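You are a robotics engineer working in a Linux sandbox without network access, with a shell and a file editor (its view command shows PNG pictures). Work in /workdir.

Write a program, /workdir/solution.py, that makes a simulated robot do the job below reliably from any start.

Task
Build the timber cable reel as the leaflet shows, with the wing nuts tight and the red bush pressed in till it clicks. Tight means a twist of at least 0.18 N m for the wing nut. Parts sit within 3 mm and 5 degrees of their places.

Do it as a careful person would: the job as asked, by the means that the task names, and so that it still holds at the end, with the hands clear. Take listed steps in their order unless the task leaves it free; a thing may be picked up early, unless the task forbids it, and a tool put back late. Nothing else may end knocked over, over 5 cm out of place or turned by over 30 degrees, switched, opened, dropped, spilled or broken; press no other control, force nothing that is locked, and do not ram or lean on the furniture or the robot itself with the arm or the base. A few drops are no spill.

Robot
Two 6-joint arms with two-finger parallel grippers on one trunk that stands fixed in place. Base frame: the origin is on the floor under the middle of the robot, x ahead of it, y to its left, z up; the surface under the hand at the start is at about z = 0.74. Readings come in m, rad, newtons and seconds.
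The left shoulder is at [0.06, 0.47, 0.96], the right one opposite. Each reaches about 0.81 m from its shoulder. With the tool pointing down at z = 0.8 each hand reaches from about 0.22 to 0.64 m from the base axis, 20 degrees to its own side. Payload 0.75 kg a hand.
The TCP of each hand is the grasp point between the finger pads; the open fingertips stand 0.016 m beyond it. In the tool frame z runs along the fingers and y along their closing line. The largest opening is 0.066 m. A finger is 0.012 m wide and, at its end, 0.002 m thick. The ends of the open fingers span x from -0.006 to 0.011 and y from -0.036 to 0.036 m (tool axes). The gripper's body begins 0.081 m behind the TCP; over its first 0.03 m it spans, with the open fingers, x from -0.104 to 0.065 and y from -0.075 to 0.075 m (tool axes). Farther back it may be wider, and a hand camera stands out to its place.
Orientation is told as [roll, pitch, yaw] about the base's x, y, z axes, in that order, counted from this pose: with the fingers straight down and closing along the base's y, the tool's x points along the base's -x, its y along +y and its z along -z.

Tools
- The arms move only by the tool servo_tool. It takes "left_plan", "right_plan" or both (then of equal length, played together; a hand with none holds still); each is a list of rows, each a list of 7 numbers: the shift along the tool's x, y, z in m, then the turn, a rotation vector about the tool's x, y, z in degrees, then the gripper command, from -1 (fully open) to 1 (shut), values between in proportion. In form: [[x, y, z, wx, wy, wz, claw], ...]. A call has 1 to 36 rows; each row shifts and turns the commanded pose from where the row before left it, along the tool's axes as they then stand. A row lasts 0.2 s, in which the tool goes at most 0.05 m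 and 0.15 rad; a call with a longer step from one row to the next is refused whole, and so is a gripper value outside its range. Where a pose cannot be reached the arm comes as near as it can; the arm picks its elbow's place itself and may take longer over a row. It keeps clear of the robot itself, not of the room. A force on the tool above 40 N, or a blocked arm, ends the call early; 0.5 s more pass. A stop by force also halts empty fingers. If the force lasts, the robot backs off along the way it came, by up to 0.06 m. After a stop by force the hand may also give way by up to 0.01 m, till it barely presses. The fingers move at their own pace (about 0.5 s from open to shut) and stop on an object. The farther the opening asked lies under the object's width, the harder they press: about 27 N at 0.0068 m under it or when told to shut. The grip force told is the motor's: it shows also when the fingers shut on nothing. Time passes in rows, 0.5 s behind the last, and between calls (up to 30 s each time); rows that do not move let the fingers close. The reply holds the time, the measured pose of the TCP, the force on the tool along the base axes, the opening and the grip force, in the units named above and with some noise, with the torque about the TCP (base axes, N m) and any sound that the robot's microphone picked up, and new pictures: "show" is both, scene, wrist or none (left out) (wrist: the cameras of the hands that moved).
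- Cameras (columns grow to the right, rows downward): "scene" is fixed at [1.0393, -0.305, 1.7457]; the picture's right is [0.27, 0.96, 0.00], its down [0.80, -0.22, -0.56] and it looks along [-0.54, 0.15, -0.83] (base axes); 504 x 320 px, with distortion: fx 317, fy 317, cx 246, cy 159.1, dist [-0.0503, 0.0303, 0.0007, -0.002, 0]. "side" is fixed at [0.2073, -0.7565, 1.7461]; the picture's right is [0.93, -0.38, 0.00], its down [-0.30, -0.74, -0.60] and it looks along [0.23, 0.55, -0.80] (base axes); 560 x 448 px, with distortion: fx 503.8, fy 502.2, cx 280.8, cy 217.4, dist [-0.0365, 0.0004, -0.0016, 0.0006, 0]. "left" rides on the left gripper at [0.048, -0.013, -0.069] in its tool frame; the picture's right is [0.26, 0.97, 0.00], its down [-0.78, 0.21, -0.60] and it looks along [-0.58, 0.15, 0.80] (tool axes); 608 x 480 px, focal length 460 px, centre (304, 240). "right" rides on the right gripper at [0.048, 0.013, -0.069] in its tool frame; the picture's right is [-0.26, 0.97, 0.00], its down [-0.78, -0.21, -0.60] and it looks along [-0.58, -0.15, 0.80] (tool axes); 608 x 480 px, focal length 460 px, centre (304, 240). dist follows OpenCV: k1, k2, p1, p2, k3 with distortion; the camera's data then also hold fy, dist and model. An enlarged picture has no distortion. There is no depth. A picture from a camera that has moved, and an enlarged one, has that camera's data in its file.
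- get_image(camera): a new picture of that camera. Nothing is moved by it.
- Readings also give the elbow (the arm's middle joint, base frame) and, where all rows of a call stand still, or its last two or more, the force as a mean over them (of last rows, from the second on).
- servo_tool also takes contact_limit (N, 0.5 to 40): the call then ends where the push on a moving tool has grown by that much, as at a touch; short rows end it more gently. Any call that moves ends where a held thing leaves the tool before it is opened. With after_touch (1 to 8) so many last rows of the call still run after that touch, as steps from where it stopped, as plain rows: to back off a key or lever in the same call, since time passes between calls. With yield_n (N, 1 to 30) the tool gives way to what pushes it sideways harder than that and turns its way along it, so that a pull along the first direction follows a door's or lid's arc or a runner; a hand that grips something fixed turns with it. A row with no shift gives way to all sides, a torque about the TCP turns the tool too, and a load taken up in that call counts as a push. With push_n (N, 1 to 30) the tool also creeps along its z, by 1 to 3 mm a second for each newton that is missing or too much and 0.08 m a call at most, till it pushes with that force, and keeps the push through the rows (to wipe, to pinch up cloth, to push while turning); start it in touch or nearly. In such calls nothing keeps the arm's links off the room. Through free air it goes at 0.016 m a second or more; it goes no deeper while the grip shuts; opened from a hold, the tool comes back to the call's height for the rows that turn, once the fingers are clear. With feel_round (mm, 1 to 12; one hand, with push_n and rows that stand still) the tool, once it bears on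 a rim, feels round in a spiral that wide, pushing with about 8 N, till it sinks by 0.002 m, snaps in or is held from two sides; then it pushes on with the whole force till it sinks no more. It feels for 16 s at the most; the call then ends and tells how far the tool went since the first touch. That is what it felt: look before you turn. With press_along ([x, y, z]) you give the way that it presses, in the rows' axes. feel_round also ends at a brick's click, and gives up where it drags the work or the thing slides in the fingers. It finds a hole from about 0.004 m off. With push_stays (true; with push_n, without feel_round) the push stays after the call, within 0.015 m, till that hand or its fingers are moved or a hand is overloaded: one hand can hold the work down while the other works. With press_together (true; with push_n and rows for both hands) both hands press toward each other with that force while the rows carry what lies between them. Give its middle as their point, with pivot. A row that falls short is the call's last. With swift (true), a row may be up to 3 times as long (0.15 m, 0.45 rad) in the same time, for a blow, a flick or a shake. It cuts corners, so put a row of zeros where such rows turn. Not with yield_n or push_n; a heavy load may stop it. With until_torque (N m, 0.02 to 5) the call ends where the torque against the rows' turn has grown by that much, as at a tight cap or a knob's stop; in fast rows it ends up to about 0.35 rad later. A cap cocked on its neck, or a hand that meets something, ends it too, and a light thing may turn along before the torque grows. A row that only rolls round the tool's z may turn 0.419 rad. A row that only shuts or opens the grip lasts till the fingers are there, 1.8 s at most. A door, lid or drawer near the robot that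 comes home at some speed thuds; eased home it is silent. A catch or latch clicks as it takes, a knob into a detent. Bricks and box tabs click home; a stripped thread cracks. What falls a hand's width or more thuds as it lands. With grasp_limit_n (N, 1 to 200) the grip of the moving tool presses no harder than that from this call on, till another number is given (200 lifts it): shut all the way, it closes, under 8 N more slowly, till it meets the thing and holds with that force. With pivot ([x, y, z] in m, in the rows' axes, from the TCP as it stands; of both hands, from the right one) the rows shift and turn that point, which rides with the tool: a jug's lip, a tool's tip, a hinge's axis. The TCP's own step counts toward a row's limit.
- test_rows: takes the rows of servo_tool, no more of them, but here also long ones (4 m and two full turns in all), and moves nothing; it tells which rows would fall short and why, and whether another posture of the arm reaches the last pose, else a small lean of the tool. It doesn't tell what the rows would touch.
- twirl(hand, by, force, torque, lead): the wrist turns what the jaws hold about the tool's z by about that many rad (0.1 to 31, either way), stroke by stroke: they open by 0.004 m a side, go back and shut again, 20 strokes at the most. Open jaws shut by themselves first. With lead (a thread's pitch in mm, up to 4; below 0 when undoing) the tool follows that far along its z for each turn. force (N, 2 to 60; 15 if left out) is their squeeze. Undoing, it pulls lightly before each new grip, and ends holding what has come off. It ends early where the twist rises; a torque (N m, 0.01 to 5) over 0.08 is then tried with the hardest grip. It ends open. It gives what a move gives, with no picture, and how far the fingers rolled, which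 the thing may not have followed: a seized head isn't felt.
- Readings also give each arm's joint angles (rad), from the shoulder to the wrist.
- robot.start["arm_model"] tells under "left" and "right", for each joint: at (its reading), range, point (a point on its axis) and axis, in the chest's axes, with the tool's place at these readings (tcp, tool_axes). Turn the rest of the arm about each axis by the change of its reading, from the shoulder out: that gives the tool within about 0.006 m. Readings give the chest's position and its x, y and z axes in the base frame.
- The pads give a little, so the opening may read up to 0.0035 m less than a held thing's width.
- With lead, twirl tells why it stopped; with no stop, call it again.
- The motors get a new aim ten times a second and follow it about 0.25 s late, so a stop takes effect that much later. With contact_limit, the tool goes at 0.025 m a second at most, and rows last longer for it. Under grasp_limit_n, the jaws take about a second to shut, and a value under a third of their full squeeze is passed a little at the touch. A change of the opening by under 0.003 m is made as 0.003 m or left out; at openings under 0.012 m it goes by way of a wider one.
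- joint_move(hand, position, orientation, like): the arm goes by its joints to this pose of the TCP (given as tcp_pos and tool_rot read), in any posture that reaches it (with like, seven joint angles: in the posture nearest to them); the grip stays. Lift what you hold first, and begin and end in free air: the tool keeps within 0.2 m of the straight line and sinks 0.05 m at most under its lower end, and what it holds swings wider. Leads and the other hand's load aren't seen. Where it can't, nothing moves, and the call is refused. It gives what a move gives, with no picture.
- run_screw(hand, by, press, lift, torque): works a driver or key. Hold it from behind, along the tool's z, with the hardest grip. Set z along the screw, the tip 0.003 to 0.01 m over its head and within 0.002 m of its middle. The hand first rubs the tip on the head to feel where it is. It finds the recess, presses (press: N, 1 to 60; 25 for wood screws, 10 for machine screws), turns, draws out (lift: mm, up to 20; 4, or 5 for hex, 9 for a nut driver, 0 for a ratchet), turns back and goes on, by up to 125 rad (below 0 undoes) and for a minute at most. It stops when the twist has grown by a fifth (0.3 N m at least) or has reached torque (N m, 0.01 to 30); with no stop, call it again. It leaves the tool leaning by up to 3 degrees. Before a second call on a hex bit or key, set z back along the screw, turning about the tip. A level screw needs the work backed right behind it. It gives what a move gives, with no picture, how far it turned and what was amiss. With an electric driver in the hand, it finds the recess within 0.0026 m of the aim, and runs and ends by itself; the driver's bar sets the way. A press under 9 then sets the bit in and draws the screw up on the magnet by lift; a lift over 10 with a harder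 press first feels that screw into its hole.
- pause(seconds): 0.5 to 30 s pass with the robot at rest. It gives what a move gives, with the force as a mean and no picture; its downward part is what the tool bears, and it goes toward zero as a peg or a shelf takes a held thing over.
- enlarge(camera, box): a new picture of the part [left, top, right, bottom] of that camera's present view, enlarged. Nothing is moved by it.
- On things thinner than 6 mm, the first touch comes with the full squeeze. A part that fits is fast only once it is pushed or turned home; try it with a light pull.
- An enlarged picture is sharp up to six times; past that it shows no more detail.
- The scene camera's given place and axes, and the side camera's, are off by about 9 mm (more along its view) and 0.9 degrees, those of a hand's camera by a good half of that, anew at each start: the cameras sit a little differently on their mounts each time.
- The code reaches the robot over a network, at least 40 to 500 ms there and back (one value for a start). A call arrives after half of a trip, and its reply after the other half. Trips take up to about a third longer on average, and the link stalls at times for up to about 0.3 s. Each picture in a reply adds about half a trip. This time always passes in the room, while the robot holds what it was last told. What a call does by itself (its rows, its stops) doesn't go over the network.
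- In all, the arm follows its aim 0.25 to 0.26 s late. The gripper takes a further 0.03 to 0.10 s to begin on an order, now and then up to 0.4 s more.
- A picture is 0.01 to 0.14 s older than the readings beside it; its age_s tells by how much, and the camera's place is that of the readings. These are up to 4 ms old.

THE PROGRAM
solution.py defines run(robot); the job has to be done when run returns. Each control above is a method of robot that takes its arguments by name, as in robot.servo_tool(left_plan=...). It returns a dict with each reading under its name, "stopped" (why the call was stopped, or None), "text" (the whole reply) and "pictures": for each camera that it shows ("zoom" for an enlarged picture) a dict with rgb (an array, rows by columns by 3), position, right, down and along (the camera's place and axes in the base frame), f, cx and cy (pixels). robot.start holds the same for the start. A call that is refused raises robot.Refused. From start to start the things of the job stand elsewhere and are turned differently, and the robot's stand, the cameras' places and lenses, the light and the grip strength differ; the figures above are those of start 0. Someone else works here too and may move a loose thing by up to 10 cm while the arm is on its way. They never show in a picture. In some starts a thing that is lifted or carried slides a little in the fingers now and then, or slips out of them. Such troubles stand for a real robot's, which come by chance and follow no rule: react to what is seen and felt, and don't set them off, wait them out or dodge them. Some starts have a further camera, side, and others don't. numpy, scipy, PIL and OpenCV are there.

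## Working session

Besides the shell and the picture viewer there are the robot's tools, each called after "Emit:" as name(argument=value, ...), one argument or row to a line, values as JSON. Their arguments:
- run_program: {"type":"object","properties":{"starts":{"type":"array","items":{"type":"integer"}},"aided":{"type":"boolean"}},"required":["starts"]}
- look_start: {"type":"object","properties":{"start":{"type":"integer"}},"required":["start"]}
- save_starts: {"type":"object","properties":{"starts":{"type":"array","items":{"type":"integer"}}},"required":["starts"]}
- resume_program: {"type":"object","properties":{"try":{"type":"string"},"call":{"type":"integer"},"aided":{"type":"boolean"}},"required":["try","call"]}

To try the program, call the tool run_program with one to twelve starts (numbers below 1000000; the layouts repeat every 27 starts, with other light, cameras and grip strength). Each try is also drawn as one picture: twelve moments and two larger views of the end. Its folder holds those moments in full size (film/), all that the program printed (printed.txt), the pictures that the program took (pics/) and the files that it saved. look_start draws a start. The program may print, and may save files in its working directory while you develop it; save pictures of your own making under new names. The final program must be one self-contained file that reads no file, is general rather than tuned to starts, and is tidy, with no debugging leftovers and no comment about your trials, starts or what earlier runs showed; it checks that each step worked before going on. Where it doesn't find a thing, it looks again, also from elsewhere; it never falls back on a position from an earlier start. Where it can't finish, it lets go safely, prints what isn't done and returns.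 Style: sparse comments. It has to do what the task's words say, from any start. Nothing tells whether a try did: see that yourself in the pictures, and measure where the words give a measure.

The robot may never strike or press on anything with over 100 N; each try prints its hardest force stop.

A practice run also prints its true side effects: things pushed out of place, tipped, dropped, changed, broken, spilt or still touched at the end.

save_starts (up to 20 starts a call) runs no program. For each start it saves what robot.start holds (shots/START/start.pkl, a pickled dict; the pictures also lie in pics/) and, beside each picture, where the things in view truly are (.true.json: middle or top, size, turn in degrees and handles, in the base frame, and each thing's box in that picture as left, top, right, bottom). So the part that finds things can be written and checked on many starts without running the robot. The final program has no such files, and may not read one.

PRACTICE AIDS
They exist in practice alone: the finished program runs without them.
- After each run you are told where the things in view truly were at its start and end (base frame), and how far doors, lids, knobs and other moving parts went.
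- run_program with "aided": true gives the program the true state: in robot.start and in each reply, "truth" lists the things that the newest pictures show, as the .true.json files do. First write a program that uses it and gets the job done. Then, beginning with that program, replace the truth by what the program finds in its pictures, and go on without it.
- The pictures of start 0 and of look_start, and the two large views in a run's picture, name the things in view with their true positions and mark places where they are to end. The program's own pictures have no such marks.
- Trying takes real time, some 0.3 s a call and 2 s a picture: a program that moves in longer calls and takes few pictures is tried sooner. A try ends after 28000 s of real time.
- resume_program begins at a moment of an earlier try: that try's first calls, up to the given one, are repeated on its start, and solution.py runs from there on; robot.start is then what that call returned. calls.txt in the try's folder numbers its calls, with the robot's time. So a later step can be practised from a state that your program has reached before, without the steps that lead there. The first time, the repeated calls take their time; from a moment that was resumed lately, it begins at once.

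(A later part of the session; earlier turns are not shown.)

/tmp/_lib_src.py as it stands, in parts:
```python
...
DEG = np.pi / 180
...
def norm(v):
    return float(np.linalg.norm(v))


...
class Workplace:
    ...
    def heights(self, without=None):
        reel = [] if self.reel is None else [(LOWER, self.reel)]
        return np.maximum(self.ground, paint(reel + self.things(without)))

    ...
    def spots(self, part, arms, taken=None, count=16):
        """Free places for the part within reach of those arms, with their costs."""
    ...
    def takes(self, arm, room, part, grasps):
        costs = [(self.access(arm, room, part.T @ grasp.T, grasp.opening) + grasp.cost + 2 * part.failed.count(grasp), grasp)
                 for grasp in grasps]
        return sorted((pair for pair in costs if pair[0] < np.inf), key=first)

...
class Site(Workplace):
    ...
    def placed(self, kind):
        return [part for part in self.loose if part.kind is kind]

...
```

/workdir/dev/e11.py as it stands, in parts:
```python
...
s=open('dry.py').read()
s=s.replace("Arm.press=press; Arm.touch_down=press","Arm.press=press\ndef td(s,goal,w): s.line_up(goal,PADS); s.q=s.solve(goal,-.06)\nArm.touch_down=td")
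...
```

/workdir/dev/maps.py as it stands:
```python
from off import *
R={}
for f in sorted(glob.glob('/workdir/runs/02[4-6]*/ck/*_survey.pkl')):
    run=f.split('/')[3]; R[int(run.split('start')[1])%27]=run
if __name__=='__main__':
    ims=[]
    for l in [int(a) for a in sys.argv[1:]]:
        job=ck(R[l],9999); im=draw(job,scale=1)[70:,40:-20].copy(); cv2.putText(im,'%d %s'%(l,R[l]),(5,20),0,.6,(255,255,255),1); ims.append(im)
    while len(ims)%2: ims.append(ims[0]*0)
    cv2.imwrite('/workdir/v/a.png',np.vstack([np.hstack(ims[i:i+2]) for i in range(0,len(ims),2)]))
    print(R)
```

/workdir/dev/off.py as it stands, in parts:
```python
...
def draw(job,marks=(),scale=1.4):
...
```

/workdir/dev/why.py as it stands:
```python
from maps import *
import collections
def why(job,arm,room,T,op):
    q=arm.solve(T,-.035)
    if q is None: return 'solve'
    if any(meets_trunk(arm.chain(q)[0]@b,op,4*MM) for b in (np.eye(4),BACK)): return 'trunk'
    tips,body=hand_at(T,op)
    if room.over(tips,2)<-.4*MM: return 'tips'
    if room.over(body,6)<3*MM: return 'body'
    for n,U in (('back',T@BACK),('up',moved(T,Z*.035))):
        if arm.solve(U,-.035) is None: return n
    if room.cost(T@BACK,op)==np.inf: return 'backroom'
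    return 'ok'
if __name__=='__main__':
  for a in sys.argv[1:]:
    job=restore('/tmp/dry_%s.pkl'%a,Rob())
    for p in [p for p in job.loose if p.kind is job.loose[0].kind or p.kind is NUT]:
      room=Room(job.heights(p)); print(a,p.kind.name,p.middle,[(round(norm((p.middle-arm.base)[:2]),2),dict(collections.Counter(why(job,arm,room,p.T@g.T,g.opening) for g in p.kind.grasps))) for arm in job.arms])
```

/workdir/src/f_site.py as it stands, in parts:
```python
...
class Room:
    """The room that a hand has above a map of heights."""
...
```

```bash
cd /workdir/dev; cat > w106.py <<'EOF'
from why import *
job=ck('029_start106',844); p=job.placed(NUT)[0]; print(p.middle,p.T,p.hops,p.failed)
room=Room(job.heights(p))
print([(round(norm((p.middle-arm.base)[:2]),2),dict(collections.Counter(why(job,arm,room,p.T@g.T,g.opening) for g in p.kind.grasps))) for arm in job.arms])
print([(round(c,2),round(g.tilt/DEG),g.width) for c,g in job.takes(job.left,room,p,NUT.grasps)][:10])
sp=job.spots(p,set(job.arms)); print([(round(c,1),s.round(3).tolist()) for c,s in sp])
cv2.imwrite('/workdir/v/a.png',draw(job,[s for c,s in sp]))
EOF
python3 w106.py; awk '$1>=745 && $1<=765' ../keep/029_start106/dbg.txt | cut -c1-200
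```

```text
[0.52 0.46 0.75] [[ 0.38  0.14  0.91  0.51]
 [ 0.86  0.3  -0.41  0.46]
 [-0.33  0.94 -0.01  0.75]
 [ 0.    0.    0.    1.  ]] 0 ['no hand can move the wing nut', 'no hand can move the wing nut']
[(1.03, {'solve': 168}), (0.46, {'tips': 22, 'solve': 146})]
[]
[(0.3, [0.286, -0.1, 0.854]), (0.3, [0.28, -0.13, 0.854]), (0.4, [0.366, -0.044, 0.854]), (0.5, [0.28, -0.162, 0.854]), (0.5, [0.396, -0.046, 0.854]), (0.7, [0.314, 0.048, 0.74]), (0.6, [0.314, 0.078, 0.74]), (0.7, [0.342, 0.06, 0.74]), (1.0, [0.298, 0.022, 0.74]), (0.7, [0.314, 0.108, 0.74]), (0.7, [0.342, 0.09, 0.74]), (0.8, [0.37, 0.078, 0.74]), (0.7, [0.474, -0.154, 0.854]), (0.8, [0.476, -0.124, 0.854]), (0.8, [0.344, 0.12, 0.74]), (0.8, [0.372, 0.108, 0.74])]
747 1468   reel 1.0 61 [ -3.3  -4.    0.1   1.4   3.9 -12.8]
747 1468   see wing nut 0.84 148 [ -0.1   0.2   0.4  -1.3  -0.3 244.1]
747 1468   sits wing nut [ -0.    0.3   0.1  -1.3  -0.3 244.1]
747 1468 === step 16 cpu 96 pics 161
747 1468 fetch wing nut inf
747 1468 shift wing nut [('left', 2.28), ('left', 4.53)]
747 1468 pick left wing nut [450.3 460.8 748. ] tilt 75 q [-0.1  0.7  1.6  0.1  1.1  0.4]
749 1478   see wing nut 0.04 133 [  8.8  -3.4  -0.2 153.6 -80.7 204.3]
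750 1479   see wing nut 0.04 68 [ -21.1   27.2   -3.8  149.   -97.4 -180.1]
750 1479 TROUBLE Lost('the wing nut was lost from sight')
752 1488   closer wing nut [519.2 455.1 740. ] [740.] [(0.5, array([519.1, 455. , 748. ]))]
753 1492   tumbled [(0.92, array([519.4, 455.4, 747.7]), 90), (0.92, array([519.4, 455.4, 747.7]), 90)]
753 1492   found wing nut 0.92 [519.4 455.4 747.7] 90 True
753 1492 === step 16 cpu 108 pics 166
753 1492 fetch wing nut inf
753 1492 shift wing nut []
753 1492 fetch wing nut inf
753 1492 shift wing nut [('left', 2.3), ('left', 4.55)]
753 1492 pick left wing nut [591.4 460.6 748. ] tilt 75 q [ 0.1  1.   1.  -0.2  1.3 -1. ]
754 1502   see wing nut 0.88 134 [ 1.1  1.   1.5 17.3 57.1  7.7]
756 1504   settle 1 [-0.1  0.4  1.4 -3.9  0.8 -2.8] -1.4
757 1505   settle 0 [-0.1  0.5 -0.  -1.1 -4.5  2.6] 5.3
758 1506   touch 2.0 [ 1.2 -0.9  0.5 -1.8  0.7 -0.6] [-7.7, 0.9, 8.9]
759 1508   grip 32.3 27.8 [ 1.2 -0.9  0.5 -1.8  0.7 -0.6] True 15
760 1509 set left [292.  -96.  857.2] q [-1.4  0.7  1.4  1.1  0.7 -1.6]
761 1515   held [0.64, 0.82] 102 [  0.8   0.1   0.8 -59.1   0.4  24.9]
762 1516   settle 0 [ 1.6  1.5 -0.  -1.7  0.2  6.6] 6.4
764 1518   touch 5.5 [-1.2 -1.6 -0.5  2.5 -2.7 -7.8] [-1.9, 5.2, 8.3]
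```

```bash
cd /workdir; ls; wc -l src/*.py; cat mk.sh; cat src/a_math.py src/b_arm.py
```

```text
__pycache__
dev
keep
mk.sh
mont.py
pics
runs
shots
solution.py
src
start0
top.py
v
   123 src/a_math.py
   340 src/b_arm.py
   290 src/c_vision.py
   249 src/d_parts.py
   111 src/e_calib.py
   299 src/f_site.py
   387 src/g_hands.py
   240 src/h_survey.py
   478 src/i_job.py
    98 src/x_dev.py
    19 src/y_exp.py
  2634 total
#!/bin/sh
cd /workdir; cat src/[a-w]_*.py "$@" > solution.py; python3 -m py_compile solution.py
"""Builds the timber cable reel: tube, eight staves, upper flange, washers, wing nuts, red bush."""
import contextlib
import copy
import functools
import itertools

import cv2
import numpy as np
from scipy.optimize import least_squares
from scipy.spatial import ConvexHull

cv2.setNumThreads(1)
MM = 0.001
DEG = np.pi / 180
BENCH = 0.74
X, Y, Z = np.eye(3)


class Trouble(Exception):
    """A step did not work out."""


# ---------------------------------------------------------------- poses

def unit(v):
    return v / (np.linalg.norm(v, axis=-1, keepdims=True) + 1e-12)


def norm(v):
    return float(np.linalg.norm(v))


def first(pair):
    return pair[0]


def wrap(a, period=2 * np.pi):
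    return (a + period / 2) % period - period / 2


def heading(a):
    return np.array([np.cos(a), np.sin(a), 0.0])


def bearing(v):
    return float(np.arctan2(v[1], v[0]))


def rot(v):
    return cv2.Rodrigues(np.asarray(v, float))[0]


def rotvec(R):
    v = 0.5 * np.array([R[2, 1] - R[1, 2], R[0, 2] - R[2, 0], R[1, 0] - R[0, 1]])
    s, c = norm(v), (R[0, 0] + R[1, 1] + R[2, 2] - 1) / 2
    if s < 1e-6:
        return v if c > 0 else cv2.Rodrigues(np.ascontiguousarray(R[:3, :3]))[0].ravel()
    return v * np.arctan2(s, c) / s


def swing(a, b):
    """The least rotation that takes direction a to direction b."""
    v = np.cross(a, b)
    return rot(unit(v) * np.arctan2(norm(v), a @ b))


def pose(p=(0, 0, 0), R=None):
    T = np.eye(4)
    T[:3, 3] = p
    if R is not None:
        T[:3, :3] = R
    return T


def flat(x, y, z, yaw=0.0):
    return pose((x, y, z), rot(Z * yaw))


def inv(T):
    return pose(-T[:3, :3].T @ T[:3, 3], T[:3, :3].T)


def put(T, P):
    return np.asarray(P, float) @ T[:3, :3].T + T[:3, 3]


def at(T):
    return T[:3, 3].copy()


def yaw_of(T):
    return bearing(T[:3, 0])


def lean_of(T):
    return float(np.arccos(np.clip(T[2, 2], -1, 1)))


def moved(T, v):
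    return pose(v) @ T


def nudge(T, d):
    """T shifted by d[:3] and turned about its own origin by d[3:], both along the outer axes."""
    return pose(T[:3, 3] + d[:3], rot(d[3:]) @ T[:3, :3])


def gap(A, B):
    """The nudge that takes B to A."""
    return np.r_[A[:3, 3] - B[:3, 3], rotvec(A[:3, :3] @ B[:3, :3].T)]


def levelled(T):
    return pose(at(T), swing(T[:3, 2], Z) @ T[:3, :3])


def skew(v):
    return np.array([[0, -v[2], v[1]], [v[2], 0, -v[0]], [-v[1], v[0], 0]])


def downward(yaw, pitch=0.0):
    """Tool axes with the camera looking toward yaw, the fingers leaning that way by pitch."""
    return rot(Z * yaw) @ rot(-Y * pitch) @ np.diag([-1.0, 1.0, -1.0])


# ---------------------------------------------------------------- arms

WRIST_TO_TOOL = np.array([[0.0, 0, 1], [0, 1, 0], [-1, 0, 0]])
OPENING, TIP, PAD = 66 * MM, 15.7 * MM, 4 * MM
# How far each joint gives under the arm's own weight and under a load, in rad per N m.
SAG, SOFTNESS = np.array([(0, 2.6, 2.2, 10, 4, 0), (0, 6, 8, 30, 18, 0)]) * 1e-3
# Half the band in which friction holds each joint against its command, in rad, and what each N m adds to it.
STICTION, DRAG = np.array([(2, 4.2, 5, 2.3, 3.4, 4), (0, 1.4, 0.8, 0, 0, 0)]) * 1e-3
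PADS = np.array([PAD, 0, 0.01])
SHOULDER, ROLL = np.eye(6)[[1, 5]]
# How far off a joint ends once it has been moved.
SCATTER = np.array([1.2, 2.6, 1.8, 2.0, 2.0, 2.0]) * 1e-3


class Arm:
    """One arm: its kinematics, the error of its readings and its moves. Poses are true poses."""

    def __init__(self, robot, side):
        self.robot, self.side, self.reply = robot, side, robot.start
        model = robot.start['arm_model'][side]
        joints = [0, 1, 3, 4, 5, 6]
        points = np.array(model['point'] + [model['tcp']])
        self.mirror = 1 if side == 'right' else -1
        self.signs = np.array([self.mirror, 1, 1, self.mirror, 1, self.mirror])
        self.base = points[1] + robot.start['chest position']
        self.links = [norm(points[b] - points[a]) for a, b in ((1, 3), (3, 5), (5, 7))]
        upper = points[3] - points[1]
        self.rest = np.arctan2(upper[2], upper[:2] @ unit(points[5, :2] - points[1, :2])) + model['at'][1]
        self.limits = np.array(model['range'])[joints]
        self.error = np.zeros(16)
        self.load = 0.0
        self.opening = OPENING
        self.doubt = 61
        self.looked = None
        self.parked = self.clicked = False
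        self.part = self.grasp = self.held = None
        self.read(robot.start)
        self.slack = self.droop(self.q)[0]
        self.lens = inv(self.chain(self.q)[0]) @ camera_pose(robot.start['pictures'][side])

    def chain(self, q):
        """Tool pose, joint axes and points on them, for the arm without errors."""
        turn = rot(Z * q[0])
        lift = self.rest - q[1]
        elbow = self.base + turn @ np.array([np.cos(lift), 0, np.sin(lift)]) * self.links[0]
        fore = turn @ rot(Y * (q[1] + q[2] - np.pi / 2))
        wrist = elbow + fore[:, 0] * self.links[1]
        hand = fore @ rot(X * q[3]) @ rot(Y * q[4])
        T = pose(wrist + hand[:, 0] * self.links[2], hand @ rot(X * q[5]) @ WRIST_TO_TOOL)
        axes = np.array([Z, turn[:, 1], turn[:, 1], fore[:, 0], hand[:, 1], hand[:, 0]])
        return T, axes, np.array([self.base, self.base, elbow, wrist, wrist, wrist])

    def place_wrist(self, azimuth, out, up, pointing):
        """The first five joints for a wrist place and a finger direction, or None."""
        a, b, _ = self.links
        span = np.hypot(out, up)
        if not 0.12 < span < a + b - 1e-4:
            return None
        lift = np.arctan2(up, out) + np.arccos((a * a + span * span - b * b) / (2 * a * span))
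        pitch = np.arctan2(up - a * np.sin(lift), out - a * np.cos(lift))
        d = (rot(Z * azimuth) @ rot(-Y * pitch)).T @ pointing
        shoulder = self.rest - lift
        return np.array([azimuth, shoulder, np.pi / 2 - shoulder - pitch,
                         np.arctan2(d[1], -d[2]), np.arccos(np.clip(d[0], -1, 1)), 0.0])

    def unchain(self, T):
        w = at(T) - T[:3, 2] * self.links[2] - self.base
        q = self.place_wrist(bearing(w), np.hypot(w[0], w[1]), w[2], T[:3, 2])
        if q is not None:
            x = self.chain(q)[0][:3, :3].T @ T[:3, 0]
            q[5] = np.arctan2(x[1], x[0])
        return q

    def torques(self, q, load):
        """Gravity's torque on each joint, from rough link masses."""
        T, axes, points = self.chain(q)
        places = np.array([(points[1] + points[2]) / 2, (points[2] + points[3]) / 2, put(T, (0, 0, -0.115)), at(T)])
        weights = np.array([7.8, 6.9, 8.8, load]) * (np.arange(6)[:, None] <= [1, 2, 4, 4])
        arms = weights @ places - weights.sum(1)[:, None] * points
        return axes[:, 1] * arms[:, 0] - axes[:, 0] * arms[:, 1]

    def bend(self, q, load=None):
        """True joint angles less the read ones."""
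        give = np.r_[0, self.error[12:16], 0]
        return self.error[:6] + give * (self.torques(q, self.load if load is None else load) - [0, 6, 3.5, 0, 0, 0])

    def droop(self, q):
        """How far off the joints the command lies that bears their load, and friction's band round it."""
        own, loaded = self.torques(q, 0), self.torques(q, self.load)
        return -SAG * own - SOFTNESS * (loaded - own), STICTION + DRAG * np.abs(loaded)

    def true(self, q, load=None):
        return self.chain(q + self.bend(q, load))[0]

    def mount(self):
        return self.lens @ pose(self.error[6:9], rot(self.error[9:12]))

    def solve(self, T, spare=0.0):
        """Joint readings at which the tool truly is at T, or None."""
        aim = self.unchain(T)
        if aim is None:
            return None
        q = aim - self.bend(aim - self.bend(aim))
        room = np.minimum(q - self.limits[:, 0], self.limits[:, 1] - q)
        straight = np.pi / 2 - self.rest
        if room.min() < 0.08 + spare or q[2] < straight + 0.2 + spare or q[4] < 0.2 + spare or abs(q[3]) > 2.0:
            return None
        return q

    def read(self, reply):
        self.reply = reply
        angles = np.array(reply[self.side + '_joint angles'])[[0, 1, 3, 4, 5, 6]] * self.signs
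        roll, pitch, yaw = reply[self.side + '_tool_rot']
        T = pose(reply[self.side + '_tcp_pos'], rot(Z * yaw) @ rot(Y * pitch) @ rot(X * roll) @ downward(0))
        q = self.unchain(T)
        self.q = q if q is not None and np.abs(q - angles).max() < 0.02 else angles

    @property
    def tool(self):
        return self.true(self.q)

    @property
    def width(self):
        return self.reply[self.side + '_width']

    @property
    def twist(self):
        return self.reply[self.side + '_wrist_torque'][2]

    @property
    def borne(self):
        return self.reply[self.side + '_contact_force'][2] > 7.5

    def send(self, rows, aim=None, **options):
        """Runs rows that take the joints' command to aim, or leave it. False if they ended early."""
        claw = float(np.clip(1 - 2 * self.opening / OPENING, -1, 1))
        rows = [[float(v) for v in row] + [claw] for row in rows]
        aim = self.q + self.slack if aim is None else aim
        self.parked = False
        self.read(self.robot.servo_tool(**{self.side + '_plan': rows}, **options))
        heard = self.reply['text'].partition('heard:')[2].partition('\n')[0]
        if heard: log('  HEARD', heard)
        self.clicked |= 'snap' in heard or 'click' in heard
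        stopped = self.reply['stopped'] or 'out of reach' in self.reply['text']
        self.slack = self.droop(self.q)[0] if stopped else aim - self.q
        return not stopped

    def follow(self, path, rest=0, show=None, bearing_on=False, lead=1, **options):
        """Runs through joint readings, leading each joint by its sag and friction. False if it ended early."""
        path = list(path)
        while path:
            sag, band = self.droop(self.q)
            last, lag, rows = self.q, np.clip(self.slack - sag, -lead * band, lead * band), []
            T = self.chain(last + self.slack)[0]
            while path and len(rows) < 30:
                q = path.pop(0)
                sag, band = self.droop(q)
                lag = np.where(np.abs(q - last) > 4e-4, np.sign(q - last) * lead * band, lag)
                U = self.chain(q + sag + lag)[0]
                d = gap(inv(T) @ U, np.eye(4))
                count = int(max(norm(d[:3]) / 0.049, norm(d[3:]) / 0.148)) + 1
                rows += [np.r_[rot(-d[3:] * k / count) @ d[:3], d[3:] / DEG] / count for k in range(count)]
                T, last = U, q
            rows += [np.zeros(6)] * (0 if path else rest)
            if not self.send(rows, last + sag + lag, **options, **({'show': show} if show and not path else {})):
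                return False
            if lead and not bearing_on and not self.borne:
                self.slack = np.clip(self.slack, sag - band, sag + band)
        return True

    def arc(self, start, goal):
        """Joint readings from start to goal, with the wrist going round the shoulder."""
        ends = []
        for q in (start, goal):
            T, _, points = self.chain(q)
            w = points[3] - self.base
            ends.append(np.r_[q[0], w @ heading(q[0]), w[2], rot(-Z * q[0]) @ T[:3, 2], q[5] + q[3] * np.cos(q[4])])
        d = ends[1] - ends[0]
        shift = norm(at(self.chain(goal)[0]) - at(self.chain(start)[0]))
        path = []
        for t in eased(max(shift / 0.038, abs(d[0]) / 0.085, np.hypot(norm(d[3:6]), d[6] - d[0]) / 0.125))[:-1]:
            s = ends[0] + t * d
            pointing = unit(s[3:6])
            up = s[2] + self.links[2] * (s[5] - pointing[2])
            q = self.place_wrist(s[0], min(s[1], np.sqrt(0.603 ** 2 - up ** 2)), up, rot(Z * s[0]) @ pointing)
            q[5] = s[6] - q[3] * np.cos(q[4])
            path.append(np.clip(q, self.limits[:, 0] + 0.06, self.limits[:, 1] - 0.06))
        return path + [goal]

    def line(self, start, goal, step=0.025):
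        """Joint readings along the straight way between two poses."""
        d = gap(goal, start)
        path = [self.solve(nudge(start, d * t), -0.06) for t in eased(max(norm(d[:3]) / step, norm(d[3:]) / 0.11))]
        if any(q is None for q in path) or np.abs(np.diff(path + path[-1:], axis=0)).max() > 1.0:
            raise Trouble('the %s hand cannot go straight there' % self.side)
        return path

    def glide(self, goal, step=0.025, **options):
        return self.follow(self.line(self.tool, goal, step), **options)

    def raised(self, T, height):
        """T lifted to that height, and drawn in as far as the arm's reach asks."""
        inward = -heading(bearing(at(T) - self.base))
        for pull in np.arange(0, 0.2, 0.01):
            U = moved(T, Z * max(height - T[2, 3], 0) + inward * pull)
            if self.solve(U, -0.04) is not None:
                return U
        raise Trouble('the %s hand cannot rise there' % self.side)

    def rise(self, T, height):
        """Joint readings from T up to that height."""
        steps = eased((height - T[2, 3]) / 0.035) if height > T[2, 3] + 0.003 else []
        return [self.solve(self.raised(T, T[2, 3] + t * (height - T[2, 3])), -0.06) for t in steps]

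    def across(self, start, goal):
        """Like arc, but by way of an upright hand where the wrist would pass through straight."""
        path = self.arc(start, goal)
        if min(q[4] for q in path) < min(start[4], goal[4], 0.3) - 0.03:
            middle = self.chain(path[len(path) // 2])[0]
            upright = self.raised(pose(at(middle), swing(middle[:3, 2], -Z) @ middle[:3, :3]), 0)
            via = self.solve(upright, -0.06)
            path = self.arc(start, via) + self.arc(via, goal)
        return path

    def viewpoint(self, target, R, distance, row=120):
        """The pose with axes R that has the target in that picture row, so far from the camera."""
        return pose(target - R @ put(self.mount(), unit(np.array([0, (row - 240) / 460, 1])) * distance), R)

    def jacobian(self, q, point):
        _, axes, places = self.chain(q + self.bend(q))
        return np.vstack([np.cross(axes, put(self.true(q), point) - places).T, axes.T])

    def dipped(self, point, z):
        """The joints as they are, but with the shoulder turned till that point of the tool is at z."""
        q = self.q
        for _ in range(2):
            q = q + SHOULDER * (z - put(self.true(q), point)[2]) / self.jacobian(q, point)[2, 1]
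        return q

    def settle(self, goal, point=PADS, within=0.7 * MM, upright=None, tries=6):
        """Moves as few joints as will do, till that point of the tool is at its goal.

        Without upright, the point is only lined up, so that the shoulder alone will lower it to the goal."""
        weights = 1 / np.array([within, within, upright or 1, 0.02, 0.02, 0.025])
        for attempt in range(tries + 1):
            q = self.q if upright else self.dipped(point, put(goal, point)[2])
            miss = weights * gap(goal @ pose(point), self.true(q) @ pose(point))
            if norm(miss) < 1 + 0.1 * attempt or attempt == tries or attempt and self.borne:
                log('  settle', attempt, miss / weights * 1e3, round((self.tool[2, 3] - goal[2, 3]) * 1e3, 1))
                return
            J = self.jacobian(q, point)
            J = (J if upright else J - np.outer(J[:, 1], J[2] / J[2, 1])) * weights[:, None]
            choices = []
            for moving in itertools.product((0, 1), repeat=6):
                step = np.linalg.solve((J * moving).T @ (J * moving) + 300 * np.eye(6), (J * moving).T @ miss)
                choices.append((norm(miss - J @ step) ** 2 + norm(J * moving * SCATTER) ** 2, step))
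            step = min(choices[1:], key=first)[1]
            if not upright and put(self.true(self.q + step), point)[2] < put(goal, point)[2] + 1.5 * MM:
                step -= SHOULDER * 0.006
            self.follow([self.q + step])

    def poise(self, goal, point, height):
        """The pose from which the shoulder alone lowers that point of the tool by height to its goal."""
        q = self.solve(goal, -0.06)
        if q is None:
            raise Trouble('the %s hand does not reach there' % self.side)
        return self.true(q + SHOULDER * height / self.jacobian(q, point)[2, 1])

    def line_up(self, goal, point, **options):
        """Brings that point of the tool to just above its goal."""
        above = self.poise(goal, point, 6 * MM)
        self.follow(self.line(self.tool, moved(above, Z * 5 * MM), 0.012) + [self.solve(above, -0.06)])
        self.settle(goal, point, **options)

    def dip(self, point, z, beyond, step=4 * MM):
        """Lowers that point to z by the shoulder alone, and gives its height once it is there or borne."""
        start = self.q
        for extra in np.arange(0, beyond + 1e-6, step):
            aim = self.dipped(point, z - extra)
            self.follow([start + SHOULDER * (aim - start)], bearing_on=True)
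            height = put(self.tool, point)[2]
            if height < z + 1.5 * MM:
                break
        log('  dip', extra * 1e3, round((height - z) * 1e3, 1))
        return height

    def borne_down(self, q, beyond):
        """The joints led past q by that much, so that the tool pushes straight down."""
        lever = self.jacobian(q, np.zeros(3))[2]
        push = np.array([0, lever[1], 0.6 * lever[2], 0, 0, 0])
        return q - push * beyond / (push @ lever)

    def press(self, goal, beyond, step=0.008):
        """Goes to the goal and bears down; gives how far above the goal the tool stays."""
        path = self.line(self.tool, goal, step)
        self.follow(path + [self.borne_down(path[-1], beyond)], bearing_on=True)
        return self.tool[2, 3] - goal[2, 3]

    def touch_down(self, goal, within):
        """Lines up over the goal and goes down to it and on, till something bears the tool."""
        self.line_up(goal, PADS, within=within, tries=3)
        start, last, level = self.q, np.inf, put(goal, PADS)[2]
        for beyond in np.arange(2, 20, 3.5) * MM:
            self.follow([start + SHOULDER * (self.dipped(PADS, level - beyond) - start)], bearing_on=True)
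            height = put(self.tool, PADS)[2] - level
            if height + beyond > 2 * MM and (self.borne or height > last - 1.3 * MM):
                break
            last = height
        log('  touch', beyond * 1e3, gap(self.tool, goal) * 1e3, self.reply[self.side + '_contact_force'])

    def roll(self, angle, pace=0.4, **options):
        """Turns the last joint alone, by pace a row. False if it ended early."""
        count = int(abs(angle) / pace) + 1
        return self.send([ROLL * angle / DEG / count] * count, self.q + self.slack + ROLL * angle, **options)

    def grip(self, opening):
        """Sets the fingers, with any push taken off the arm."""
        self.opening = opening
        self.follow([self.q], rest=2, lead=0)

    def look(self):
        """A picture taken at rest."""
        if self.side not in self.reply['pictures'] or self.looked is self.reply:
            self.send([np.zeros(6)], show='wrist')
        self.looked = self.reply
        return View(self.reply['pictures'][self.side], self)


def eased(rows):
    """Shares of a way that takes that many rows at full pace, with a gentle start and end."""
    n = int(rows + 1.7) if rows > 0.3 else 1
    pace = np.minimum(np.minimum(np.arange(n) + 1, n - np.arange(n) - 0.3) / 2, 1)
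    return np.cumsum(pace) / pace.sum()


def camera_pose(picture):
    u, _, v = np.linalg.svd(np.stack([picture['right'], picture['down'], picture['along']], 1))
    return pose(picture['position'], u @ v)
```

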